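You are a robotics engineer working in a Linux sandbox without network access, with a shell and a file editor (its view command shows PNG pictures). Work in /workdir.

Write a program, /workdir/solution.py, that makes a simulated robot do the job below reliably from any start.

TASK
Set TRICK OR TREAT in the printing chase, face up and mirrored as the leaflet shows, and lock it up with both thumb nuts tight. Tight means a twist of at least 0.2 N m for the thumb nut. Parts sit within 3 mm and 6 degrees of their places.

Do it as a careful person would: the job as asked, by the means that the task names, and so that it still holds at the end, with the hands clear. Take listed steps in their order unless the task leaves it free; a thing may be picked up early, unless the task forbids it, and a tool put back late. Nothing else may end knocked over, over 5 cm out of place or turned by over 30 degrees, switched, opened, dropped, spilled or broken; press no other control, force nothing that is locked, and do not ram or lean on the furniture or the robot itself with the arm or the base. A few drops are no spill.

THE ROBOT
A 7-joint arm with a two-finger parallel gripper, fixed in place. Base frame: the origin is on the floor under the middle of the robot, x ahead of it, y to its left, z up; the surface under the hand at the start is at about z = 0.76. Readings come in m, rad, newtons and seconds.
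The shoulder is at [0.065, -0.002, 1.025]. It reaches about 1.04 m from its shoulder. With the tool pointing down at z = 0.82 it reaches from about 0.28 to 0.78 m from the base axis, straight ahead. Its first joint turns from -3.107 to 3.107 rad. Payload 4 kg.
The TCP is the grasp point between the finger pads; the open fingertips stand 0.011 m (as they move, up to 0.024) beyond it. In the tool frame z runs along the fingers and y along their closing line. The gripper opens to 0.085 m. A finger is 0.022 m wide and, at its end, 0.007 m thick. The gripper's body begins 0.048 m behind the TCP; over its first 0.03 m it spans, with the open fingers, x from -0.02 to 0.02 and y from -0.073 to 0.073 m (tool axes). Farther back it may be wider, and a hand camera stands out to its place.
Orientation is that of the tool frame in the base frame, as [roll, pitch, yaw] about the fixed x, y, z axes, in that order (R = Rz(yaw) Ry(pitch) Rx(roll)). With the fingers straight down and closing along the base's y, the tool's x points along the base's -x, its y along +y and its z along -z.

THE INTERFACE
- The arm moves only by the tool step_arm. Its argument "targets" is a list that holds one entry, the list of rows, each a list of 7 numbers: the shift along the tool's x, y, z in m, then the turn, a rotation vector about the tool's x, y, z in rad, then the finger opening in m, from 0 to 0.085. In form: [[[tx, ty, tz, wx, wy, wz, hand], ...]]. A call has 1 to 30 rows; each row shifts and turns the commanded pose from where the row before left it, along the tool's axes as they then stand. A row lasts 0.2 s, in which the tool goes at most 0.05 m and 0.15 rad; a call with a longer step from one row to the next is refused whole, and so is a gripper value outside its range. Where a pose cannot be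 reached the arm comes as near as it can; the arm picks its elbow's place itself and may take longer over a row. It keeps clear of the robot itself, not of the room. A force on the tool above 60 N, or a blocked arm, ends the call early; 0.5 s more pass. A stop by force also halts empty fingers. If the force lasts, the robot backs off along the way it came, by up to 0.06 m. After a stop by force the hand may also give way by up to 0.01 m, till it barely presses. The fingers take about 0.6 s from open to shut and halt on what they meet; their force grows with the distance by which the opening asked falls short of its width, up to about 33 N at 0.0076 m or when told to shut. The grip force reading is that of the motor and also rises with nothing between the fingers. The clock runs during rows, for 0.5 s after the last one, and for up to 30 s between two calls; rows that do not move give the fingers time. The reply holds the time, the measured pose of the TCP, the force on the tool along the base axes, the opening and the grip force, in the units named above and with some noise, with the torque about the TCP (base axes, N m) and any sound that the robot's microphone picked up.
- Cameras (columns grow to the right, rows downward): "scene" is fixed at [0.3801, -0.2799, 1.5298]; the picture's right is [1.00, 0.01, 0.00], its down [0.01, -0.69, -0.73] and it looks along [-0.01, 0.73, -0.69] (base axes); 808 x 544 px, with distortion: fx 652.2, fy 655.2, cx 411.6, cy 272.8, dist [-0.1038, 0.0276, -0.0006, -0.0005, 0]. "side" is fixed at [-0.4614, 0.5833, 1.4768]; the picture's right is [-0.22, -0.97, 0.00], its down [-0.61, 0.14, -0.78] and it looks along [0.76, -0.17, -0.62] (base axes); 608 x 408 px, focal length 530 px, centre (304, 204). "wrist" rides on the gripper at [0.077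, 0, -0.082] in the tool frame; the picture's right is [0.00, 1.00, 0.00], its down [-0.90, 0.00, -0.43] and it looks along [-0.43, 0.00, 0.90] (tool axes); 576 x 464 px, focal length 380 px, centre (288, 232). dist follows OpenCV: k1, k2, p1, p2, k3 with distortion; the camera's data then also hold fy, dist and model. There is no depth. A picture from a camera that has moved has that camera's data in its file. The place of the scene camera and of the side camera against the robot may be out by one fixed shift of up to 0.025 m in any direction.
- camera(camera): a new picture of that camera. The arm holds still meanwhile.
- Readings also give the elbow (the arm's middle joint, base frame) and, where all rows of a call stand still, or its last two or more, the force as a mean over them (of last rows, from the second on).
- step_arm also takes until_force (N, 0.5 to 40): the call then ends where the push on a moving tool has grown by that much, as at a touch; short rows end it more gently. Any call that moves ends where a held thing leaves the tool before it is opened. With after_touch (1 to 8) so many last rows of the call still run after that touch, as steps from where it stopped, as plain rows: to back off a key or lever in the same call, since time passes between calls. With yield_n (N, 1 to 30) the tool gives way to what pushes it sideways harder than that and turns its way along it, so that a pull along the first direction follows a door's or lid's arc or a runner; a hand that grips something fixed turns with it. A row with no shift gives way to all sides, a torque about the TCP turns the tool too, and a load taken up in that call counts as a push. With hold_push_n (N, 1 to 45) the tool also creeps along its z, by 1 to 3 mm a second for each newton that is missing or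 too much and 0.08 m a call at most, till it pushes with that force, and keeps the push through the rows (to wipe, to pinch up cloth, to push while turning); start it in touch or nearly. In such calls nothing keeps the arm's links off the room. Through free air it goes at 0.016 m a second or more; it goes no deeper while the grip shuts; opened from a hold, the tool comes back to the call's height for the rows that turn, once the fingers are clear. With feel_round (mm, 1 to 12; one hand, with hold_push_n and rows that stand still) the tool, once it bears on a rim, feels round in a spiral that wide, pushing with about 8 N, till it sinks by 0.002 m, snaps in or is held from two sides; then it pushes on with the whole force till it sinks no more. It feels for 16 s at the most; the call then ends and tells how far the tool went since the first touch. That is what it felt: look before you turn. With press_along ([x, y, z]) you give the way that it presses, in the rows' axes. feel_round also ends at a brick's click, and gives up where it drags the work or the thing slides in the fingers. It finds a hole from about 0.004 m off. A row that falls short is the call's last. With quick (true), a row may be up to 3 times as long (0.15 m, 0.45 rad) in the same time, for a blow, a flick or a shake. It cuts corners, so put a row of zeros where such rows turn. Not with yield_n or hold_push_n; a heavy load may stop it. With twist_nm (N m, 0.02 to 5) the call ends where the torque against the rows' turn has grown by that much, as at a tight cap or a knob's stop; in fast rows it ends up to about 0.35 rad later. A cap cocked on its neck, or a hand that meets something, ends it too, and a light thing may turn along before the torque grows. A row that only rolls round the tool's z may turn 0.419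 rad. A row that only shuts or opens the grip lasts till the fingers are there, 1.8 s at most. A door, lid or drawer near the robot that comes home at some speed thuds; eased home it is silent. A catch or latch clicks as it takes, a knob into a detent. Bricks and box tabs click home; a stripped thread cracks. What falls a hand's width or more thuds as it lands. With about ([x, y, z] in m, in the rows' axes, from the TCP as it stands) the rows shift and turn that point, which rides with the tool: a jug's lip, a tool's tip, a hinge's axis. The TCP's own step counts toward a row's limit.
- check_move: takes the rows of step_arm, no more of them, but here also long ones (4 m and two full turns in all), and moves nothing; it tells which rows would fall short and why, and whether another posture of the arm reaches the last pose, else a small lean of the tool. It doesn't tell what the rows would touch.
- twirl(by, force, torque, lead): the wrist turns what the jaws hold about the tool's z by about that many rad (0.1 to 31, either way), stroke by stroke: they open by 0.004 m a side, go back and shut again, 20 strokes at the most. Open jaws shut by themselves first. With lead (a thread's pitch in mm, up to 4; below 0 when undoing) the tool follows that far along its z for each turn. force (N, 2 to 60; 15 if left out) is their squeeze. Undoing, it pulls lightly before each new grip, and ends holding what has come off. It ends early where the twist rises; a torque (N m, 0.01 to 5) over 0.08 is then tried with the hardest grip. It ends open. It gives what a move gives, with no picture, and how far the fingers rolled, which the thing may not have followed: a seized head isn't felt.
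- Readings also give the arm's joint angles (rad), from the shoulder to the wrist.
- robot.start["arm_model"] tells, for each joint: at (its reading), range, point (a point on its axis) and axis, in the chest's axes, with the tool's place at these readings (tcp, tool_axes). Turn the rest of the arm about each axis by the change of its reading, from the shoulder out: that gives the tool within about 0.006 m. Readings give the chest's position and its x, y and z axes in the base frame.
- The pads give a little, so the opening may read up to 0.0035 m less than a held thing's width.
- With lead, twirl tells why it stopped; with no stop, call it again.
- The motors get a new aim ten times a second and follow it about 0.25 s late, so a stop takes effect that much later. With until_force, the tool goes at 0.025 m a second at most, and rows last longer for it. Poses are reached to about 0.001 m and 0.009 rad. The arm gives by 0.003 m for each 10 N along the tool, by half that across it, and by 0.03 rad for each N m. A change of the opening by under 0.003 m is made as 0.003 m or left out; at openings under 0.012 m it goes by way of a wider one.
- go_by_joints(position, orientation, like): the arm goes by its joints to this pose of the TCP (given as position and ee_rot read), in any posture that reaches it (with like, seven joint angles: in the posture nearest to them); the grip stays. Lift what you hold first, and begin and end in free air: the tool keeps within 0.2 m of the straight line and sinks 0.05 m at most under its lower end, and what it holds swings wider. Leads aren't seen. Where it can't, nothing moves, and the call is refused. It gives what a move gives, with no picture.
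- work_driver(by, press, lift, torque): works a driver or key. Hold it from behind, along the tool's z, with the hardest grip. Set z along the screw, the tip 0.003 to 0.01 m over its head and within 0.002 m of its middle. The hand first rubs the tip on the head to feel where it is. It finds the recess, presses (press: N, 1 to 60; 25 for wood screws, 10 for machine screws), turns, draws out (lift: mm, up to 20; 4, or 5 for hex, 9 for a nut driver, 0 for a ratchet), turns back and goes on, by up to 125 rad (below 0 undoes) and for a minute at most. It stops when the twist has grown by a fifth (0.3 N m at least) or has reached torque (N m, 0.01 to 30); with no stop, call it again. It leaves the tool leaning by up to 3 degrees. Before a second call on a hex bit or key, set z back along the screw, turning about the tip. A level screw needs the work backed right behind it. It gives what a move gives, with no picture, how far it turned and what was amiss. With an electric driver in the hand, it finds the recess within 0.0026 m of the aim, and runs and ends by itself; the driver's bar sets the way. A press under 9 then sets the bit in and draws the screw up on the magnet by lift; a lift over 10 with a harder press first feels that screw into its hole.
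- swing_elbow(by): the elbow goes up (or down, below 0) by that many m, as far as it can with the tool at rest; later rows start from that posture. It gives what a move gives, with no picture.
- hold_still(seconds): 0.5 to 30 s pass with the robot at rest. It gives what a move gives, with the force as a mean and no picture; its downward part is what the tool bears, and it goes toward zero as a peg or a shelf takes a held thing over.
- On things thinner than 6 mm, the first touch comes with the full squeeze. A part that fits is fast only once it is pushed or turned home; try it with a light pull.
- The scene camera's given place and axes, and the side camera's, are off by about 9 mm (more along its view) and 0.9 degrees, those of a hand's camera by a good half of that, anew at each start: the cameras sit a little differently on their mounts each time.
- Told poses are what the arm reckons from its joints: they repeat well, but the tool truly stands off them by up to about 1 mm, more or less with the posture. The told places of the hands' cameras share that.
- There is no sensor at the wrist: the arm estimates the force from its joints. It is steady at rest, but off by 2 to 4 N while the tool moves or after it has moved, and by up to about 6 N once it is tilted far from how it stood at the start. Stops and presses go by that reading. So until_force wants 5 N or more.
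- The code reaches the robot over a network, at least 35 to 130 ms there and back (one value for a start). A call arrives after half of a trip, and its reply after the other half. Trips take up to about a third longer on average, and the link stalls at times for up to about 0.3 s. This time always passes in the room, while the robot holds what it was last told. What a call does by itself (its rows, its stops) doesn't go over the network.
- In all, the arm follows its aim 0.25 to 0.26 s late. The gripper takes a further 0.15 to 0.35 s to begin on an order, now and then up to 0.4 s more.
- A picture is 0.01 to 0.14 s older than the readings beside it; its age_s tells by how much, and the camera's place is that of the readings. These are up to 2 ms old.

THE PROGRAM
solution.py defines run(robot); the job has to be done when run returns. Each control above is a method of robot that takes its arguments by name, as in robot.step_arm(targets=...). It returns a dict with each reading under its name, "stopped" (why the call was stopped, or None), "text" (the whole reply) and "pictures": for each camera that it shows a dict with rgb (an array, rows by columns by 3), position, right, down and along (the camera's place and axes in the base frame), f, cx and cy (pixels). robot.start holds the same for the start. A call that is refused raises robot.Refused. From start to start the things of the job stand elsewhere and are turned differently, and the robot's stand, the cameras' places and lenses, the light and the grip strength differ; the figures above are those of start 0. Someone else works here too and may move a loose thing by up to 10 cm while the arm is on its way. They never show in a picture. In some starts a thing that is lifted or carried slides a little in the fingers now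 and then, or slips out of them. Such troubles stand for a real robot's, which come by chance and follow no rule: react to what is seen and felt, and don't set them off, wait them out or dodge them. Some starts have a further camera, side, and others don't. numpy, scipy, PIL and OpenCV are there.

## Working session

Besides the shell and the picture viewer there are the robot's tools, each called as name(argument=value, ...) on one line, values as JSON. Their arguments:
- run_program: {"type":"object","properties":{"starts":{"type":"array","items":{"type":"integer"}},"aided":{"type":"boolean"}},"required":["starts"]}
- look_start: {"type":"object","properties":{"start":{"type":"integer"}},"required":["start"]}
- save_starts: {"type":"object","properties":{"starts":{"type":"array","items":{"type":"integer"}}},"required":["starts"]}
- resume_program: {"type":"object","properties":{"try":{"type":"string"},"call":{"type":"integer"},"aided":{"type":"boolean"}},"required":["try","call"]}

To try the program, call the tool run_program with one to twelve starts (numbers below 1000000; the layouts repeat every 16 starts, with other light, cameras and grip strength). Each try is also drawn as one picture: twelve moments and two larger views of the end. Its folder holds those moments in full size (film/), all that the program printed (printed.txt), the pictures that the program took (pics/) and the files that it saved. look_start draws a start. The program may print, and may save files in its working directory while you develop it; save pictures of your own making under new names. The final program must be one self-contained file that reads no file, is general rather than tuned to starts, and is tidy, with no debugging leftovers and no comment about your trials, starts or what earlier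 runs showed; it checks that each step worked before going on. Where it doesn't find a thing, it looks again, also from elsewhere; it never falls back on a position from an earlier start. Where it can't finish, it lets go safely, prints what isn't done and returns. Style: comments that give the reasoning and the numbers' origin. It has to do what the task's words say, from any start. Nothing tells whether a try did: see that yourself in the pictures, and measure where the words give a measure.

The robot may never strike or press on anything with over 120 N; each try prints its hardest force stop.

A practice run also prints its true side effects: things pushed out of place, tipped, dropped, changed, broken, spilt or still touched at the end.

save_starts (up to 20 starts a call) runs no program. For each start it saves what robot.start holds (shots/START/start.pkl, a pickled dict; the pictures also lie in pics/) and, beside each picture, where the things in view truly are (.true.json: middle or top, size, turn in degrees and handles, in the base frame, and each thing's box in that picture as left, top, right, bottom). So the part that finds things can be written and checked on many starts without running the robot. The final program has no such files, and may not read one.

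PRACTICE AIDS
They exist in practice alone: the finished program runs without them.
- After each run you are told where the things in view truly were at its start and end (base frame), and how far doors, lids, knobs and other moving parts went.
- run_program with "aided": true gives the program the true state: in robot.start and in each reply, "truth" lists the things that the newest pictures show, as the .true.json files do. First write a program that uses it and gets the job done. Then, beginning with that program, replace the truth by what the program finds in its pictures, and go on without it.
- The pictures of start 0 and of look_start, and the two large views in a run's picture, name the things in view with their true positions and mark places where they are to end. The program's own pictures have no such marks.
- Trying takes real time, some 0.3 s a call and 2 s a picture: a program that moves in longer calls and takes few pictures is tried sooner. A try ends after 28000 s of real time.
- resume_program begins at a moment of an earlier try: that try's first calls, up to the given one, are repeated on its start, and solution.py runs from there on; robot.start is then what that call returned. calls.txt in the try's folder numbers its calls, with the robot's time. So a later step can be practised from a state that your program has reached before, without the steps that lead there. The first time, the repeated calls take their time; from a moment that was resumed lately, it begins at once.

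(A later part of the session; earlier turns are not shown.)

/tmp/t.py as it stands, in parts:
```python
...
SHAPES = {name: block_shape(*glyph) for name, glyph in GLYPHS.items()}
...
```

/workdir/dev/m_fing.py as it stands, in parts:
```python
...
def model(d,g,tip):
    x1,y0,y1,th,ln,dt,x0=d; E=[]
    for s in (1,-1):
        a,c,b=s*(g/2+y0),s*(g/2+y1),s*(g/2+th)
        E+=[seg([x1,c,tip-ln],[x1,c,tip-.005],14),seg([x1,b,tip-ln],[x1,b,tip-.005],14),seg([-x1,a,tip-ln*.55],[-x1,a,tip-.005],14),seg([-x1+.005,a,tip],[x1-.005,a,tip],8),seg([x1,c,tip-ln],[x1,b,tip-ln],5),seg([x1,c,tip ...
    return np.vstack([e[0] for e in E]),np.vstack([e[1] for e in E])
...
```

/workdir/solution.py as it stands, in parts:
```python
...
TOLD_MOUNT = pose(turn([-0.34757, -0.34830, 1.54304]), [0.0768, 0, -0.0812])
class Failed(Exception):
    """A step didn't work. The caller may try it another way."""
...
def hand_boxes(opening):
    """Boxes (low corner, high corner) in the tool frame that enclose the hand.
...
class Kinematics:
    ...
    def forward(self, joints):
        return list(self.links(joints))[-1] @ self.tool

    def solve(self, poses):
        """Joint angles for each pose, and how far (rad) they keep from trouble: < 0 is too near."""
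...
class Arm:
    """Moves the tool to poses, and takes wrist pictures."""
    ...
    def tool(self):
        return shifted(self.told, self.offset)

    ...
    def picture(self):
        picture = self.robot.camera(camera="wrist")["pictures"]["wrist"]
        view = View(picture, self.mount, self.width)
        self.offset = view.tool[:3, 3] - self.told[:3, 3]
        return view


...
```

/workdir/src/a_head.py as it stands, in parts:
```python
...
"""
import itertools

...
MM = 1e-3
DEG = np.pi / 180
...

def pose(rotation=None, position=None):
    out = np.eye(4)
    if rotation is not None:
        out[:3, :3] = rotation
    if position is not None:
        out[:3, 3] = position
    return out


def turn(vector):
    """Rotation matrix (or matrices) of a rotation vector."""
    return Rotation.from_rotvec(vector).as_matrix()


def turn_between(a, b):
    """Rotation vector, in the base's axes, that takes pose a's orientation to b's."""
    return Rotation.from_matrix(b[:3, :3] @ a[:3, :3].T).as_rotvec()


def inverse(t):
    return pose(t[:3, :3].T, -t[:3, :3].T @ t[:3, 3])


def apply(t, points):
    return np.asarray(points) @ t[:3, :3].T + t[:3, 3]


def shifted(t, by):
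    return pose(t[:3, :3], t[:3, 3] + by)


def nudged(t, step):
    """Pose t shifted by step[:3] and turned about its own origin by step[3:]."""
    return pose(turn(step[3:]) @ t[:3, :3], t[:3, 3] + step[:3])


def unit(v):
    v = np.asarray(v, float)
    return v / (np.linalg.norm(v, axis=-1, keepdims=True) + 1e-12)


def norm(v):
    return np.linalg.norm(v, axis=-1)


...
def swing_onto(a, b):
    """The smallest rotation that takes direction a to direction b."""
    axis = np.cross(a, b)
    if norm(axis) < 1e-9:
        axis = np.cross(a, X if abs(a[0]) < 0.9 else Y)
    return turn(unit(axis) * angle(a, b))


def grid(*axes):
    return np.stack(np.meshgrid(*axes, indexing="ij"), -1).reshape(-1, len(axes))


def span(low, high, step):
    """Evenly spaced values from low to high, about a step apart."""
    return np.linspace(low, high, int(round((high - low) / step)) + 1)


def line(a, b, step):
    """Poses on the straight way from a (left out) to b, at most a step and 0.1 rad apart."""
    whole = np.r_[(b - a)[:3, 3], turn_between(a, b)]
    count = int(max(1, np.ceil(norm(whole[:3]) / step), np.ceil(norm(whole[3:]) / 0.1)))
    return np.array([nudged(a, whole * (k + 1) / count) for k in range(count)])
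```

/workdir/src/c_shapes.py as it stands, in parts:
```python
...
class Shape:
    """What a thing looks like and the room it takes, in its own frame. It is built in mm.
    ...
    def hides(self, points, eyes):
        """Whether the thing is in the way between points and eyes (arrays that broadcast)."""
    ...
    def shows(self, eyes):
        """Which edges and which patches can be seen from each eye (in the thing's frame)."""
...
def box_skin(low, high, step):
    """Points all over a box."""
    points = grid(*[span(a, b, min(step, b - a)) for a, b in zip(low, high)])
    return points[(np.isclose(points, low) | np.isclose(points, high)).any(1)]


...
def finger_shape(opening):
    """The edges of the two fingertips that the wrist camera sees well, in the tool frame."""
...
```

```bash
cd /workdir && cat > src/d_vision.py <<'EOF'
# ---------------------------------------------------------------------------------- seeing

def sample(image, pixels, interpolation=cv2.INTER_LINEAR):
    flat = np.clip(pixels, -1e4, 1e4).astype(np.float32).reshape(len(pixels), -1, 2)
    return cv2.remap(image, flat, None, interpolation).reshape(pixels.shape[:-1] + image.shape[2:])


def tone_of(rgb):
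    """Square roots even out the grain between light and dark."""
    return cv2.GaussianBlur(16 * np.sqrt(rgb.astype(np.float32) + 4), (0, 0), 0.6)


class View:
    """A wrist picture and where it was taken from."""

    def __init__(self, picture, mount, opening):
        axes = np.array([picture["right"], picture["down"], picture["along"]]).T
        self.tool = pose(Rotation.from_matrix(axes).as_matrix(), picture["position"]) \
            @ inverse(TOLD_MOUNT)
        self.rgb, self.opening = picture["rgb"], opening
        self.focus, self.centre = picture["f"], np.array([picture["cx"], picture["cy"]])
        self.tone = tone_of(self.rgb)
        self.mount_at(mount)

    def mount_at(self, mount):
        self.camera = self.tool @ mount
        self.eye = self.camera[:3, 3]
        self.free = np.zeros(self.rgb.shape[:2], np.uint8)     # 1 where no finger is in the way
        self.free[4:-4, 4:-4] = 1
        for box in hand_boxes(self.opening)[:6] + np.array([[-0.7 * MM], [0.7 * MM]]):
            corners = self.project(apply(self.tool, grid(*box.T))).astype(np.int32)
            cv2.fillConvexPoly(self.free, cv2.convexHull(corners), 0)

    def project(self, points):
        local = (points - self.eye) @ self.camera[:3, :3]
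        return local[..., :2] / np.maximum(local[..., 2:], 0.01) * self.focus + self.centre

    def rays(self, pixels):
        """Directions through pixels, one unit long along the camera's axis."""
        flat = (pixels - self.centre) / self.focus
        return flat @ self.camera[:3, :2].T + self.camera[:3, 2]

    def sees(self, points):
        return sample(self.free, self.project(points), cv2.INTER_NEAREST) > 0

    def across(self, points, along):
        """Pixels of points on edges, and the edges' normals in the picture (to their right)."""
        pixels = self.project(points)
        way = unit(self.project(points + along * 1e-4) - pixels)
        return pixels, way[..., ::-1] * [-1, 1]

    def misses(self, place, edges, reach):
        """Look across each edge, so many pixels either way, for its match in the picture.

        Returns the points, by how many pixels each misses, the pixels that it gains for each
        metre that it moves, and the match's weight.
        """
        points = apply(place, edges[:, :3])
        pixels, normal = self.across(points, edges[:, 3:6] @ place[:3, :3].T)
        steps = np.arange(-reach - 1, reach + 1.01, 0.5)
        strip = steps[:, None, None] * normal[:, None, None] \
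            + np.array([[-1.2], [0], [1.2]]) * (normal[:, ::-1] * [1, -1])[:, None, None]
        profile = sample(self.tone, pixels[:, None, None] + strip, cv2.INTER_CUBIC).mean(2)
        change = profile[:, 2:] - profile[:, :-2]
        slope = norm(change)
        # From ink to wood the picture always gets warmer, even where the ink shines.
        slope[(edges[:, 12:] == Shape.INKED) & (change @ [1, 0, -0.7] < 0)] = 0
        before, middle, after, steps = slope[:, :-2], slope[:, 1:-1], slope[:, 2:], steps[2:-2]
        merit = ((middle >= after) & (middle > before)) * np.minimum(middle, 20) \
            * np.exp(-(steps / reach) ** 2)
        best = np.arange(len(edges)), merit.argmax(1)
        before, middle, after = before[best], middle[best], after[best]
        miss = steps[best[1]] + 0.25 * (before - after) / (before - 2 * middle + after - 1e-6)
        weight = (merit[best] > 0) * np.clip((middle - 2.5) / 8, 0, 1)
        local = (points - self.eye) @ self.camera[:3, :3]
        gain = np.c_[normal, -np.sum(normal * local[:, :2], 1) / local[:, 2]] / local[:, 2:]
        return points, np.clip(miss, -reach, reach), self.focus * gain @ self.camera[:3, :3].T, weight


def levers(points, gain, origin):
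    """How matches respond to a shift, and to a turn about an origin."""
    return np.c_[gain, np.cross(points - origin, gain)]


def robust_step(jacobian, miss, weight, reach, stiffness, pull):
    """Least squares with a prior, in which matches that disagree with the rest fade out."""
    step = np.zeros(jacobian.shape[1])
    for _ in range(4):
        w = weight / (1 + ((miss - jacobian @ step) / (reach / 3.5)) ** 2)
        step = np.linalg.solve(jacobian.T @ (jacobian * w[:, None]) + stiffness,
                               jacobian.T @ (w * miss) + stiffness @ pull)
    return step


def in_sight(shape, place, view, others=()):
    """Which edges a view shows of a thing, and how squarely it sees each patch (0 if not at all)."""
    edges, facing = (a[0] for a in shape.shows(apply(inverse(place), view.eye[None])))
    points = apply(place, np.r_[shape.edges[:, :3], shape.patches[:, :3]])
    clear = view.sees(points)
    middle = apply(place, shape.middle)
    for other, there in others:
        centre = apply(there, other.middle)
        if norm(np.cross(centre - middle, unit(view.eye - middle))) < shape.radius + other.radius:
            back = inverse(there)
            clear &= ~other.hides(apply(back, points), apply(back, view.eye))
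    return edges & clear[:len(edges)], facing * clear[len(edges):]


def fit(shape, place, views, others=(), reaches=(4, 3, 2, 1.5), slack=(0.01, 0.3), axes=np.eye(3)):
    """Slide a shape's edges onto those in the pictures, and return its pose.

    slack is how far (m, rad) the first pose may be out: two numbers, or six along given axes.
    """
    frame = np.kron(np.eye(2), axes)
    stiffness = frame @ np.diag(np.repeat(slack, 6 // len(slack)) ** -2.0) @ frame.T
    centred = pose(position=shape.middle)
    first = place @ centred
    for k, reach in enumerate(reaches):
        if k % 2 == 0:
            shown = [(v, shape.edges[in_sight(shape, place, v, others)[0]]) for v in views]
        found = [view.misses(place, edges, reach) for view, edges in shown if len(edges)]
        if not found:
            break
        points, miss, gain, weight = (np.concatenate(a) for a in zip(*found))
        now = place @ centred
        step = robust_step(levers(points, gain, now[:3, 3]), miss, weight, reach, stiffness,
                           np.r_[(first - now)[:3, 3], turn_between(now, first)])
        place = nudged(now, step) @ inverse(centred)
    return place


def mount_from_fingers(views):
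    """A first place for the camera: the shift within 12 mm that best lays the fingers on theirs."""
    shifts = grid(*[span(-0.012, 0.012, 0.001)] * 3)
    total = np.zeros(len(shifts))
    for view in views:
        view.mount_at(TOLD_MOUNT)
        edges = finger_shape(view.opening)
        points = apply(view.tool, edges[:, :3] - shifts[:, None])
        pixels, normal = view.across(points, edges[:, 3:6] @ view.tool[:3, :3].T)
        total += np.sum(sample(grain_of(view.tone, 1.5), pixels) * doubled(normal), (1, 2))
    return shifted(TOLD_MOUNT, shifts[total.argmax()])


def calibrate(views, mount, chase=None):
    """Refine the camera's place on the hand, from the fingers and, if given, the chase too.

    The fingers tie the camera to the pads. The chase, seen from many sides, fixes its turn.
    """
    shape = SHAPES["chase"]
    stiffness = np.diag(np.repeat([0.005, 0.01, 0.01, 0.02], 3) ** -2.0)
    for reach in (4, 3, 3, 2, 2, 1.5, 1.5):
        rows = []
        for view in views:
            view.mount_at(mount)
            things = [(view.tool, finger_shape(view.opening), 0)]
            if chase is not None:
                things.append((chase, shape.edges[in_sight(shape, chase, view)[0]], 1))
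            for place, edges, loose in things:
                if len(edges):
                    points, miss, gain, weight = view.misses(place, edges, reach)
                    by_camera = -levers(points, gain, view.eye) @ np.kron(np.eye(2), view.tool[:3, :3])
                    rows.append((np.c_[by_camera, loose * levers(points, gain, place[:3, 3])],
                                 miss, weight))
        step = robust_step(*(np.concatenate(a) for a in zip(*rows)), reach, stiffness, np.zeros(12))
        mount = nudged(mount, step[:6])
        if chase is not None:
            chase = nudged(chase, step[6:])
    for view in views:
        view.mount_at(mount)
    return mount, chase


def doubled(direction):
    """A direction at twice its angle, so that opposite ways become the same."""
    u, v = direction[..., 0], direction[..., 1]
    return np.stack([u * u - v * v, 2 * u * v], -1)


def grain_of(tone, blur):
    """The edges' normals at twice their angle: one unit long on a clear edge, nought on a flat."""
    u, v = (cv2.Sobel(tone, cv2.CV_32F, *way, scale=1 / 8) for way in ((1, 0), (0, 1)))
    tensor = cv2.GaussianBlur(np.dstack([(u * u).sum(2), (v * v).sum(2), (u * v).sum(2)]),
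                              (0, 0), blur)
    uu, vv, uv = np.moveaxis(tensor, 2, 0)
    return np.dstack([uu - vv, 2 * uv]) / (uu + vv + 30)[..., None]


EOF
cat > src/e_bench.py <<'EOF'
# ---------------------------------------------------------------------------------- the bench

def board_guesses(picture, height):
    """Likely poses of the board in a fixed camera's picture, best first.

    Seen from above it is a light oblong on a black top, with the darker chase in its middle.
    """
    cell = 0.008
    across = span(-1.2, 1.2, cell)
    places = grid(across, across, [height])
    local = (places - picture["position"]) @ np.array(
        [picture["right"], picture["down"], picture["along"]]).T
    flat = local[:, :2] / np.maximum(local[:, 2:], 1e-3)
    off = np.sum(flat ** 2, 1, keepdims=True)
    k1, k2 = picture.get("dist", [0, 0])[:2]
    pixels = flat * (1 + k1 * off + k2 * off ** 2) * [picture["f"], picture.get("fy", picture["f"])]
    pixels = np.where(off < 1, pixels + [picture["cx"], picture["cy"]], -9)
    light = np.log(picture["rgb"][..., 0].astype(np.float32) + 10)
    top = sample(np.dstack([light, np.ones_like(light)]), pixels.reshape(len(across), -1, 2))
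    window = span(-0.48, 0.48, cell)
    found = []
    for yaw in span(0, 175, 5) * DEG:
        u, v = (grid(window, window) @ turn(yaw * Z)[:2, :2]).T.reshape(2, len(window), -1)

        def mean(x, y, half_x, half_y):
            mask = ((abs(u - x) < half_x) & (abs(v - y) < half_y)).astype(np.float32)
            total, seen = np.moveaxis(cv2.filter2D(top, -1, mask / mask.sum()), 2, 0)
            return np.where(seen > 0.2, total / np.maximum(seen, 0.2), np.nan)

        chase, score = mean(0, 0, 0.07, 0.07), 1
        for side in (1, -1):
            flank = mean(side * 0.16, 0, 0.08, 0.09)
            end = mean(side * 0.3, 0, 0.06, 0.09) - mean(side * 0.42, 0, 0.04, 0.09)
            score = score * np.clip(flank - chase, 0, 0.5) \
                * np.clip(mean(0, side * 0.095, 0.07, 0.012) - chase, 0.02, 0.3) \
                * np.clip(flank - mean(0, side * 0.13, 0.3, 0.012), 0.1, 1) \
                * np.nan_to_num(np.clip(end, 0.1, 1.3), nan=0.5)
        score = np.nan_to_num(score).ravel() * (abs(norm(places[:, :2]) - 0.6) < 0.3)
        place = places[score.argmax()]
        behind = turn(yaw * Z)[:, 1] @ place > 0          # the board's y points away from the robot
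        found.append((score.max(), pose(turn((yaw if behind else yaw + np.pi) * Z), place)))
    guesses = []
    for _, guess in sorted(found, key=lambda item: -item[0]):
        if all(norm((guess - other)[:3, 3]) > 0.1 for other in guesses):
            guesses.append(guess)
    return guesses[:3]


class Terrain:
    """The height of whatever is on the bench, on a grid that lies along the board."""
    CELL = 0.0015
    LOW, HIGH = np.array([-0.75, -0.35]), np.array([0.75, 0.45])

    def __init__(self, board, heights=None):
        self.board, self.back = board, inverse(board)
        size = np.ceil((self.HIGH - self.LOW) / self.CELL).astype(int)
        self.heights = np.full(size, -1, np.float32) if heights is None else heights
        self.grown = {}

    def cells(self, points):
        local = apply(self.back, points)
        index = ((local[..., :2] - self.LOW) / self.CELL).astype(int)
        return (np.clip(index[..., 0], 0, self.heights.shape[0] - 1),
                np.clip(index[..., 1], 0, self.heights.shape[1] - 1)), local[..., 2]

    def places(self):
        """The cells' middles in the board's frame."""
        return self.LOW + (np.stack(np.indices(self.heights.shape), -1) + 0.5) * self.CELL

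    def plus(self, points):
        heights = self.heights.copy()
        np.maximum.at(heights, *self.cells(points))
        return Terrain(self.board, heights)

    def clearance(self, points, margin):
        """How high points are above the tallest thing within a margin of each."""
        if margin not in self.grown:
            size = 2 * int(round(margin / self.CELL)) + 1
            self.grown[margin] = cv2.dilate(
                self.heights, cv2.getStructuringElement(cv2.MORPH_ELLIPSE, (size, size)))
        index, height = self.cells(points)
        return height - self.grown[margin][index]


@functools.cache
def hand_skin(millimetres):
    """Points on the hand at an opening, closest together on the fingertips."""
    steps = np.array([3, 3, 5, 5, 9, 9, 11, 15, 12, 10, 12]) * MM
    points = [box_skin(*box, step) for box, step in zip(hand_boxes(millimetres * MM), steps)]
    points[7][:, :2] *= np.minimum(1, 0.045 / (norm(points[7][:, :2]) + 1e-9))[:, None]  # it's round
    return np.vstack(points)


def carried(poses, points):
    """Points of the tool frame, at each of several poses."""
    return points @ poses[:, :3, :3].transpose(0, 2, 1) + poses[:, None, :3, 3]


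def camera_poses(eye, target):
    """Camera poses at an eye that look at a target, rolled all the way round."""
    along = unit(target - eye)
    first = swing_onto(Z, along)
    return [pose(first @ turn(roll * Z), eye) for roll in span(0, 345, 15) * DEG]


EOF
sed -i 's/^import itertools/import functools\nimport itertools/' src/a_head.py
cat > src/g_job.py <<'EOF'
class Job:
    def __init__(self, robot):
        self.robot, self.arm = robot, Arm(robot)
        self.terrain = None
        self.load = np.zeros((0, 3))

    def travel(self, goal):
        """Go to a pose in free air, along the joints' natural path and as low as is clear."""
        arm, start = self.arm, self.arm.target
        first, last = arm.model.solve([start, goal])[0]
        first = np.clip(first, *arm.model.limits.T)
        first[6] += 2 * np.pi * round((arm.joints[6] - first[6]) / (2 * np.pi))
        skin = np.r_[hand_skin(round(arm.width / MM)), self.load]
        ends = self.terrain.clearance(carried(np.array([start, goal]), skin), 0.006).min(1)
        count = int(max(norm((goal - start)[:3, 3]) / 0.025, np.abs(last - first).max() / 0.08)) + 2
        share = np.linspace(0, 1, count + 1)[:, None]
        arc = arm.model.forward(first + share * (last - first))
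        # The joints would sweep the hand round on an arc, out over the clutter. Keep their turns,
        # but go straight if the arm can.
        straight = start[:3, 3] + share * (goal - start)[:3, 3]
        for rise, bulge in itertools.product((0, 0.02, 0.05, 0.1, 0.16), (0, 0.5, 1, -1)):
            path = arc.copy()
            path[:, :3, 3] = straight + bulge * (arc[:, :3, 3] - straight) \
                + rise * np.minimum(1, 5 * np.minimum(share, 1 - share)) * Z
            path[0], path[-1] = start, goal
            room = arm.model.solve(path)[1]
            if room.min() > min(room[0], 0) - 0.15 and \
                    self.terrain.clearance(carried(path, skin), 0.006).min() >= min(*ends, 0.012) - 0.001:
                return arm.run(np.concatenate([line(a, b, 0.03) for a, b in zip(path, path[1:])]))
        raise Failed("no clear way for the arm")

    def look(self, eyes, target, heading=None):
        """Take a picture of a target from the first of some eyes that suits the arm."""
        arm = self.arm
        cameras = np.array([camera_poses(eye, target) for eye in eyes])
        cost = 0.4 * np.repeat(np.arange(len(eyes)), cameras.shape[1])
        cameras = cameras.reshape(-1, 4, 4)
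        tools = cameras @ inverse(arm.mount)
        joints, room = arm.model.solve(tools)
        cost += 0.15 * np.abs(joints - arm.joints).max(1) - 2 * np.minimum(room, 0.25)
        if heading is not None:
            cost += 2 * (1 - np.abs(cameras[:, :3, 1] @ heading))
        skin = hand_skin(round(arm.width / MM))
        for k in np.argsort(cost):
            if room[k] > 0 and self.terrain.clearance(apply(tools[k], skin), 0.012).min() > 0.015:
                self.travel(tools[k])
                return arm.picture()
        return None

    def look_down(self, board, x, y, height, ahead=0.0):
        """A picture from above a spot on the board, or from as near to there as the arm gets."""
        eye = apply(board, [x, y, height])
        inward = -unit(eye * [1, 1, 0])
        return self.look([eye + k * 0.025 * inward for k in (0, 1, 2, 3, 4, -1, -2)],
                         apply(board, [x, y + ahead, 0]), board[:3, 0])

    def unknown_bench(self, board):
        terrain = Terrain(board)
        terrain.heights[:] = np.where(terrain.places()[..., 1] > 0.22, 0.32, 0.1)
        return terrain
EOF
cat > dev/collect.py <<'EOF'
import pickle
def run(robot):
    job=Job(robot); arm=job.arm; log=[]
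    old=arm.picture
    def pic():
        p=robot.camera(camera='wrist')['pictures']['wrist']; log.append((p,arm.width))
        v=View(p,arm.mount,arm.width); arm.offset=v.tool[:3,3]-arm.told[:3,3]
        print(len(log),arm.reply['time'],arm.joints.round(2),(arm.offset*1e3).round(1),((arm.told-arm.aim)[:3,3]*1e3).round(1),file=f); return v
    arm.picture=pic; f=open('log.txt','w')
    B=board_guesses(robot.start['pictures']['scene'],0.77)[0]; B[2,3]=0.766
    job.terrain=job.unknown_bench(B)
    job.look_down(B,0,0,.32)
    for x in span(.39,-.39,-.13): job.look_down(B,x,.04,.42,.13)
    for i,x in enumerate(span(-.42,.42,.07)):
        y=0.06 if i%2 else -0.04
        job.look_down(B,x,y,.26,(0.02-y)*.5)
    pickle.dump((B,log),open('survey.pkl','wb')); f.close()
EOF
cat > mk.sh <<'EOF'
#!/bin/sh
# usage: mk.sh [extra files]
cat src/*.py "$@" > solution.py && python3 -c "import ast;ast.parse(open('solution.py').read())"
EOF
chmod +x mk.sh; ./mk.sh dev/collect.py; python3 - <<'EOF'
exec(open('solution.py').read())
B,L=pickle.load(open('runs/007_start4/survey.pkl','rb'))
V=[View(r[1],TOLD_MOUNT,r[2]['grip_width']) for r in L]
import time;t=time.time()
m=mount_from_fingers(V[:3]); print((m-TOLD_MOUNT)[:3,3]*1e3,time.time()-t)
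for S in (V[:3],V[3:9],V[9:]):
    m2,_=calibrate(S,m); print((m2-TOLD_MOUNT)[:3,3]*1e3,turn_between(TOLD_MOUNT,m2)/DEG,time.time()-t)
d=pickle.load(open('shots/4/start.pkl','rb')); print([g[:3,3] for g in board_guesses(d['pictures']['scene'],.77)],time.time()-t,len(hand_skin(85)))
EOF
```

```text
[ 1.  6. -3.] 0.7863318920135498
[ 1.16916192  4.94205252 -2.10765297] [-0.30518261 -0.44084199 -0.59113621] 0.8417148590087891
[ 1.21201996  5.38759931 -2.23616191] [-0.1330932  -0.42223425 -0.46700301] 0.9465138912200928
[ 1.24357412  4.57792956 -2.29752154] [-0.41236458 -0.40978647 -0.73131211] 1.0681028366088867
[array([0.544, 0.184, 0.77 ]), array([ 0.552, -0.04 ,  0.77 ]), array([ 0.296, -0.208,  0.77 ])] 3.8350565433502197 1802
```

run_program(starts=[0,1,2,3,4,5,6,7])

```text
start 0: the program ran to its end; ended at 61 s after 43 calls; force stops 0; side effects: none; picture: runs/008_start0/film.png
truly, at the start (base frame, m): spacing bar middle [0.571, 0.183, 0.773], turned 46.0 degrees; spacing bar middle [0.669, 0.326, 0.772], turned 88.0 degrees; wood letter block middle [0.421, 0.57, 0.775], turned -168.0 degrees; wood letter block middle [0.146, 0.544, 0.778], turned -103.0 degrees; wood letter block middle [0.232, 0.574, 0.778], turned 101.0 degrees; wood letter block middle [0.51, 0.377, 0.778], turned 65.0 degrees; wood letter block middle [0.293, 0.371, 0.778], turned -144.0 degrees; pumpkin block middle [0.523, 0.224, 0.778], turned 164.0 degrees; wood letter block middle [0.088, 0.554, 0.776], turned 128.0 degrees; wood letter block middle [0.223, 0.511, 0.778], turned 50.0 degrees; bat block middle [0.498, 0.469, 0.778], turned 62.0 degrees; wood letter block middle [0.074, 0.758, 0.772], turned -63.0 degrees; wood letter block middle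 [0.273, 0.673, 0.778], turned -8.0 degrees; wood letter block middle [0.607, 0.256, 0.778], turned 21.0 degrees; wood letter block middle [0.2, 0.444, 0.777], turned -72.0 degrees; wood letter block middle [0.556, 0.352, 0.778], turned 143.0 degrees
truly, at the end (base frame, m): spacing bar middle [0.571, 0.183, 0.773], turned 46.0 degrees; spacing bar middle [0.669, 0.326, 0.772], turned 88.0 degrees; wood letter block middle [0.421, 0.57, 0.775], turned -168.0 degrees; wood letter block middle [0.146, 0.544, 0.778], turned -103.0 degrees; wood letter block middle [0.232, 0.574, 0.778], turned 101.0 degrees; wood letter block middle [0.51, 0.377, 0.778], turned 65.0 degrees; wood letter block middle [0.293, 0.371, 0.778], turned -144.0 degrees; pumpkin block middle [0.523, 0.224, 0.778], turned 164.0 degrees; wood letter block middle [0.088, 0.554, 0.776], turned 128.0 degrees; wood letter block middle [0.223, 0.511, 0.778], turned 50.0 degrees; bat block middle [0.498, 0.469, 0.778], turned 62.0 degrees; wood letter block middle [0.074, 0.758, 0.772], turned -63.0 degrees; wood letter block middle [0.273, 0.673, 0.778], turned -8.0 degrees; wood letter block middle [0.607, 0.256, 0.778], turned 21.0 degrees; wood letter block middle [0.2, 0.444, 0.777], turned -72.0 degrees; wood letter block middle [0.556, 0.352, 0.778], turned 143.0 degrees

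start 1: the program ran to its end; ended at 63 s after 46 calls; force stops 0; side effects: none; picture: runs/008_start1/film.png
truly, at the start (base frame, m): spacing bar middle [0.443, 0.328, 0.773], turned 27.0 degrees; spacing bar middle [0.523, 0.2, 0.773], turned 143.0 degrees; wood letter block middle [0.221, 0.551, 0.778], turned 58.0 degrees; wood letter block middle [0.325, 0.734, 0.776], turned -78.0 degrees; wood letter block middle [0.372, 0.351, 0.778], turned -117.0 degrees; wood letter block middle [0.524, 0.377, 0.778], turned 153.0 degrees; wood letter block middle [0.478, 0.436, 0.778], turned 95.0 degrees; pumpkin block middle [0.638, 0.37, 0.778], turned 98.0 degrees; wood letter block middle [0.158, 0.687, 0.778], turned 42.0 degrees; wood letter block middle [0.297, 0.61, 0.778], turned -65.0 degrees; bat block middle [0.463, 0.589, 0.777], turned -22.0 degrees; wood letter block middle [0.266, 0.48, 0.778], turned 40.0 degrees; wood letter block middle [0.257, 0.716, 0.778], turned -19.0 degrees; wood letter block middle [0.717, 0.23, 0.772], turned -90.0 degrees; wood letter block middle [0.157, 0.821, 0.772], turned -56.0 degrees; wood letter block middle [0.393, 0.637, 0.778], turned -52.0 degrees
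truly, at the end (base frame, m): spacing bar middle [0.443, 0.328, 0.773], turned 27.0 degrees; spacing bar middle [0.523, 0.2, 0.773], turned 143.0 degrees; wood letter block middle [0.221, 0.551, 0.778], turned 58.0 degrees; wood letter block middle [0.325, 0.734, 0.776], turned -78.0 degrees; wood letter block middle [0.372, 0.351, 0.778], turned -117.0 degrees; wood letter block middle [0.524, 0.377, 0.778], turned 153.0 degrees; wood letter block middle [0.478, 0.436, 0.778], turned 95.0 degrees; pumpkin block middle [0.638, 0.37, 0.778], turned 98.0 degrees; wood letter block middle [0.158, 0.687, 0.778], turned 42.0 degrees; wood letter block middle [0.297, 0.61, 0.778], turned -65.0 degrees; bat block middle [0.463, 0.589, 0.777], turned -22.0 degrees; wood letter block middle [0.266, 0.48, 0.778], turned 40.0 degrees; wood letter block middle [0.257, 0.716, 0.778], turned -19.0 degrees; wood letter block middle [0.717, 0.23, 0.772], turned -90.0 degrees; wood letter block middle [0.157, 0.821, 0.772], turned -56.0 degrees; wood letter block middle [0.393, 0.637, 0.778], turned -52.0 degrees

start 2: the program ran to its end; ended at 84 s after 53 calls; force stops 0; side effects: none; picture: runs/008_start2/film.png
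truly, at the start (base frame, m): spacing bar middle [0.667, 0.318, 0.772], turned 158.0 degrees; spacing bar middle [0.485, 0.223, 0.773], turned 135.0 degrees; wood letter block middle [0.267, 0.479, 0.778], turned 16.0 degrees; wood letter block middle [0.109, 0.659, 0.778], turned 146.0 degrees; wood letter block middle [0.208, 0.461, 0.778], turned 179.0 degrees; wood letter block middle [0.542, 0.247, 0.778], turned -69.0 degrees; wood letter block middle [0.444, 0.527, 0.778], turned 167.0 degrees; pumpkin block middle [0.272, 0.366, 0.775], turned -142.0 degrees; wood letter block middle [0.045, 0.665, 0.772], turned -53.0 degrees; wood letter block middle [0.674, 0.185, 0.776], turned 21.0 degrees; bat block middle [0.274, 0.591, 0.778], turned -103.0 degrees; wood letter block middle [0.069, 0.711, 0.772], turned 149.0 degrees; wood letter block middle [0.27, 0.662, 0.778], turned -127.0 degrees; wood letter block middle [0.424, 0.295, 0.778], turned 107.0 degrees; wood letter block middle [0.282, 0.719, 0.772], turned -64.0 degrees; wood letter block middle [0.377, 0.591, 0.778], turned 102.0 degrees
truly, at the end (base frame, m): spacing bar middle [0.667, 0.318, 0.772], turned 158.0 degrees; spacing bar middle [0.485, 0.223, 0.773], turned 135.0 degrees; wood letter block middle [0.267, 0.479, 0.778], turned 16.0 degrees; wood letter block middle [0.109, 0.659, 0.778], turned 146.0 degrees; wood letter block middle [0.208, 0.461, 0.778], turned 179.0 degrees; wood letter block middle [0.542, 0.247, 0.778], turned -69.0 degrees; wood letter block middle [0.444, 0.527, 0.778], turned 167.0 degrees; pumpkin block middle [0.272, 0.366, 0.775], turned -142.0 degrees; wood letter block middle [0.045, 0.665, 0.772], turned -53.0 degrees; wood letter block middle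 [0.674, 0.185, 0.776], turned 21.0 degrees; bat block middle [0.274, 0.591, 0.778], turned -103.0 degrees; wood letter block middle [0.069, 0.711, 0.772], turned 149.0 degrees; wood letter block middle [0.27, 0.662, 0.778], turned -127.0 degrees; wood letter block middle [0.424, 0.295, 0.778], turned 107.0 degrees; wood letter block middle [0.282, 0.719, 0.772], turned -64.0 degrees; wood letter block middle [0.377, 0.591, 0.778], turned 102.0 degrees

start 3: the program ran to its end; ended at 60 s after 44 calls; force stops 0; side effects: none; picture: runs/008_start3/film.png
truly, at the start (base frame, m): spacing bar middle [0.622, 0.111, 0.771], turned -179.0 degrees; spacing bar middle [0.533, 0.34, 0.773], turned -52.0 degrees; wood letter block middle [0.117, 0.659, 0.778], turned -58.0 degrees; wood letter block middle [0.211, 0.674, 0.778], turned -153.0 degrees; wood letter block middle [0.331, 0.56, 0.778], turned 142.0 degrees; wood letter block middle [0.543, 0.079, 0.778], turned -22.0 degrees; wood letter block middle [0.096, 0.723, 0.772], turned -80.0 degrees; pumpkin block middle [0.484, 0.101, 0.778], turned -27.0 degrees; wood letter block middle [0.156, 0.417, 0.777], turned -66.0 degrees; wood letter block middle [0.495, 0.417, 0.777], turned 118.0 degrees; bat block middle [0.254, 0.598, 0.778], turned -101.0 degrees; wood letter block middle [0.298, 0.3, 0.778], turned -38.0 degrees; wood letter block middle [0.259, 0.511, 0.778], turned 92.0 degrees; wood letter block middle [0.394, 0.174, 0.772], turned -135.0 degrees; wood letter block middle [0.341, 0.252, 0.778], turned -14.0 degrees; wood letter block middle [0.499, 0.255, 0.778], turned -114.0 degrees
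truly, at the end (base frame, m): spacing bar middle [0.622, 0.111, 0.771], turned -179.0 degrees; spacing bar middle [0.533, 0.34, 0.773], turned -52.0 degrees; wood letter block middle [0.117, 0.659, 0.778], turned -58.0 degrees; wood letter block middle [0.211, 0.674, 0.778], turned -153.0 degrees; wood letter block middle [0.331, 0.56, 0.778], turned 142.0 degrees; wood letter block middle [0.543, 0.079, 0.778], turned -22.0 degrees; wood letter block middle [0.096, 0.723, 0.772], turned -80.0 degrees; pumpkin block middle [0.484, 0.101, 0.778], turned -27.0 degrees; wood letter block middle [0.156, 0.417, 0.777], turned -66.0 degrees; wood letter block middle [0.495, 0.417, 0.777], turned 118.0 degrees; bat block middle [0.254, 0.598, 0.778], turned -101.0 degrees; wood letter block middle [0.298, 0.3, 0.778], turned -38.0 degrees; wood letter block middle [0.259, 0.511, 0.778], turned 92.0 degrees; wood letter block middle [0.394, 0.174, 0.772], turned -135.0 degrees; wood letter block middle [0.341, 0.252, 0.778], turned -14.0 degrees; wood letter block middle [0.499, 0.255, 0.778], turned -114.0 degrees

start 4: the program ran to its end; ended at 67 s after 48 calls; force stops 0; side effects: none; picture: runs/008_start4/film.png
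truly, at the start (base frame, m): spacing bar middle [0.689, -0.063, 0.773], turned -180.0 degrees; spacing bar middle [0.806, 0.048, 0.773], turned 101.0 degrees; wood letter block middle [0.261, 0.388, 0.778], turned 137.0 degrees; wood letter block middle [0.532, 0.321, 0.778], turned -67.0 degrees; wood letter block middle [0.34, 0.557, 0.772], turned 105.0 degrees; wood letter block middle [0.906, 0.008, 0.776], turned 141.0 degrees; wood letter block middle [0.367, 0.274, 0.778], turned 67.0 degrees; pumpkin block middle [0.689, 0.056, 0.778], turned 73.0 degrees; wood letter block middle [0.481, 0.418, 0.778], turned -140.0 degrees; wood letter block middle [0.761, -0.032, 0.778], turned 9.0 degrees; bat block middle [0.687, 0.224, 0.777], turned -114.0 degrees; wood letter block middle [0.394, 0.487, 0.778], turned -157.0 degrees; wood letter block middle [0.601, 0.313, 0.776], turned -28.0 degrees; wood letter block middle [0.823, -0.102, 0.775], turned 23.0 degrees; wood letter block middle [0.219, 0.413, 0.772], turned -33.0 degrees; wood letter block middle [0.481, 0.271, 0.778], turned 170.0 degrees
truly, at the end (base frame, m): spacing bar middle [0.689, -0.063, 0.773], turned -180.0 degrees; spacing bar middle [0.806, 0.048, 0.773], turned 101.0 degrees; wood letter block middle [0.261, 0.388, 0.778], turned 137.0 degrees; wood letter block middle [0.532, 0.321, 0.778], turned -67.0 degrees; wood letter block middle [0.34, 0.557, 0.772], turned 105.0 degrees; wood letter block middle [0.906, 0.008, 0.776], turned 141.0 degrees; wood letter block middle [0.367, 0.274, 0.778], turned 67.0 degrees; pumpkin block middle [0.689, 0.056, 0.778], turned 73.0 degrees; wood letter block middle [0.481, 0.418, 0.778], turned -140.0 degrees; wood letter block middle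 [0.761, -0.032, 0.778], turned 9.0 degrees; bat block middle [0.687, 0.224, 0.777], turned -114.0 degrees; wood letter block middle [0.394, 0.487, 0.778], turned -157.0 degrees; wood letter block middle [0.601, 0.313, 0.776], turned -28.0 degrees; wood letter block middle [0.823, -0.102, 0.775], turned 23.0 degrees; wood letter block middle [0.219, 0.413, 0.772], turned -33.0 degrees; wood letter block middle [0.481, 0.271, 0.778], turned 170.0 degrees

start 5: the program ran to its end; ended at 89 s after 54 calls; force stops 0; side effects: none; picture: runs/008_start5/film.png
truly, at the start (base frame, m): spacing bar middle [0.62, -0.346, 0.773], turned -94.0 degrees; spacing bar middle [0.688, -0.326, 0.773], turned -58.0 degrees; wood letter block middle [0.517, 0.148, 0.778], turned 160.0 degrees; wood letter block middle [0.61, 0.234, 0.778], turned -92.0 degrees; wood letter block middle [0.455, 0.078, 0.776], turned -131.0 degrees; wood letter block middle [0.534, -0.432, 0.772], turned -50.0 degrees; wood letter block middle [0.697, 0.126, 0.776], turned -73.0 degrees; pumpkin block middle [0.623, -0.232, 0.778], turned 63.0 degrees; wood letter block middle [0.506, 0.094, 0.778], turned 106.0 degrees; wood letter block middle [0.544, -0.378, 0.778], turned -162.0 degrees; bat block middle [0.526, 0.403, 0.772], turned -6.0 degrees; wood letter block middle [0.679, 0.326, 0.778], turned -80.0 degrees; wood letter block middle [0.709, 0.286, 0.772], turned 69.0 degrees; wood letter block middle [0.633, -0.115, 0.778], turned 103.0 degrees; wood letter block middle [0.701, 0.398, 0.772], turned 148.0 degrees; wood letter block middle [0.481, -0.12, 0.778], turned -74.0 degrees
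truly, at the end (base frame, m): spacing bar middle [0.62, -0.346, 0.773], turned -94.0 degrees; spacing bar middle [0.688, -0.326, 0.773], turned -58.0 degrees; wood letter block middle [0.517, 0.148, 0.778], turned 160.0 degrees; wood letter block middle [0.61, 0.234, 0.778], turned -92.0 degrees; wood letter block middle [0.455, 0.078, 0.776], turned -131.0 degrees; wood letter block middle [0.534, -0.432, 0.772], turned -50.0 degrees; wood letter block middle [0.697, 0.126, 0.776], turned -73.0 degrees; pumpkin block middle [0.623, -0.232, 0.778], turned 63.0 degrees; wood letter block middle [0.506, 0.094, 0.778], turned 106.0 degrees; wood letter block middle [0.544, -0.378, 0.778], turned -162.0 degrees; bat block middle [0.526, 0.403, 0.772], turned -6.0 degrees; wood letter block middle [0.679, 0.326, 0.778], turned -80.0 degrees; wood letter block middle [0.709, 0.286, 0.772], turned 69.0 degrees; wood letter block middle [0.633, -0.115, 0.778], turned 103.0 degrees; wood letter block middle [0.701, 0.398, 0.772], turned 148.0 degrees; wood letter block middle [0.481, -0.12, 0.778], turned -74.0 degrees

start 6: the program ran to its end; ended at 79 s after 52 calls; force stops 0; side effects: none; picture: runs/008_start6/film.png
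truly, at the start (base frame, m): spacing bar middle [0.498, 0.201, 0.773], turned 48.0 degrees; spacing bar middle [0.591, 0.41, 0.772], turned 34.0 degrees; wood letter block middle [0.178, 0.646, 0.778], turned 176.0 degrees; wood letter block middle [0.15, 0.567, 0.778], turned -149.0 degrees; wood letter block middle [0.296, 0.632, 0.778], turned -40.0 degrees; wood letter block middle [0.476, 0.252, 0.778], turned -46.0 degrees; wood letter block middle [0.01, 0.666, 0.778], turned -170.0 degrees; pumpkin block middle [0.367, 0.303, 0.778], turned 165.0 degrees; wood letter block middle [0.23, 0.588, 0.778], turned 49.0 degrees; wood letter block middle [0.216, 0.429, 0.777], turned 99.0 degrees; bat block middle [0.412, 0.578, 0.776], turned 23.0 degrees; wood letter block middle [0.036, 0.779, 0.77], turned -51.0 degrees; wood letter block middle [0.22, 0.696, 0.778], turned -32.0 degrees; wood letter block middle [0.655, 0.33, 0.776], turned -95.0 degrees; wood letter block middle [0.131, 0.661, 0.778], turned -52.0 degrees; wood letter block middle [0.467, 0.401, 0.778], turned 122.0 degrees
truly, at the end (base frame, m): spacing bar middle [0.498, 0.201, 0.773], turned 48.0 degrees; spacing bar middle [0.591, 0.41, 0.772], turned 34.0 degrees; wood letter block middle [0.178, 0.646, 0.778], turned 176.0 degrees; wood letter block middle [0.15, 0.567, 0.778], turned -149.0 degrees; wood letter block middle [0.296, 0.632, 0.778], turned -40.0 degrees; wood letter block middle [0.476, 0.252, 0.778], turned -46.0 degrees; wood letter block middle [0.01, 0.666, 0.778], turned -170.0 degrees; pumpkin block middle [0.367, 0.303, 0.778], turned 165.0 degrees; wood letter block middle [0.23, 0.588, 0.778], turned 49.0 degrees; wood letter block middle [0.216, 0.429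, 0.777], turned 99.0 degrees; bat block middle [0.412, 0.578, 0.776], turned 23.0 degrees; wood letter block middle [0.036, 0.779, 0.77], turned -51.0 degrees; wood letter block middle [0.22, 0.696, 0.778], turned -32.0 degrees; wood letter block middle [0.655, 0.33, 0.776], turned -95.0 degrees; wood letter block middle [0.131, 0.661, 0.778], turned -52.0 degrees; wood letter block middle [0.467, 0.401, 0.778], turned 122.0 degrees

start 7: the program ran to its end; ended at 71 s after 47 calls; force stops 0; side effects: none; picture: runs/008_start7/film.png
truly, at the start (base frame, m): spacing bar middle [0.722, 0.2, 0.767], turned -45.0 degrees; spacing bar middle [0.521, 0.062, 0.773], turned 140.0 degrees; wood letter block middle [0.235, 0.443, 0.772], turned -68.0 degrees; wood letter block middle [0.26, 0.345, 0.778], turned -172.0 degrees; wood letter block middle [0.342, 0.529, 0.772], turned -93.0 degrees; wood letter block middle [0.694, -0.096, 0.778], turned -157.0 degrees; wood letter block middle [0.38, 0.272, 0.778], turned -145.0 degrees; pumpkin block middle [0.665, 0.256, 0.775], turned -2.0 degrees; wood letter block middle [0.434, 0.464, 0.778], turned -169.0 degrees; wood letter block middle [0.767, -0.074, 0.778], turned 143.0 degrees; bat block middle [0.458, 0.116, 0.777], turned -59.0 degrees; wood letter block middle [0.349, 0.342, 0.778], turned 161.0 degrees; wood letter block middle [0.412, 0.397, 0.778], turned 28.0 degrees; wood letter block middle [0.689, 0.066, 0.778], turned 136.0 degrees; wood letter block middle [0.402, 0.198, 0.778], turned 111.0 degrees; wood letter block middle [0.803, 0.125, 0.772], turned -135.0 degrees
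truly, at the end (base frame, m): spacing bar middle [0.722, 0.2, 0.767], turned -45.0 degrees; spacing bar middle [0.521, 0.062, 0.773], turned 140.0 degrees; wood letter block middle [0.235, 0.443, 0.772], turned -68.0 degrees; wood letter block middle [0.26, 0.345, 0.778], turned -172.0 degrees; wood letter block middle [0.342, 0.529, 0.772], turned -93.0 degrees; wood letter block middle [0.694, -0.096, 0.778], turned -157.0 degrees; wood letter block middle [0.38, 0.272, 0.778], turned -145.0 degrees; pumpkin block middle [0.665, 0.256, 0.775], turned -2.0 degrees; wood letter block middle [0.434, 0.464, 0.778], turned -169.0 degrees; wood letter block middle [0.767, -0.074, 0.778], turned 143.0 degrees; bat block middle [0.458, 0.116, 0.777], turned -59.0 degrees; wood letter block middle [0.349, 0.342, 0.778], turned 161.0 degrees; wood letter block middle [0.412, 0.397, 0.778], turned 28.0 degrees; wood letter block middle [0.689, 0.066, 0.778], turned 136.0 degrees; wood letter block middle [0.402, 0.198, 0.778], turned 111.0 degrees; wood letter block middle [0.803, 0.125, 0.772], turned -135.0 degrees
```

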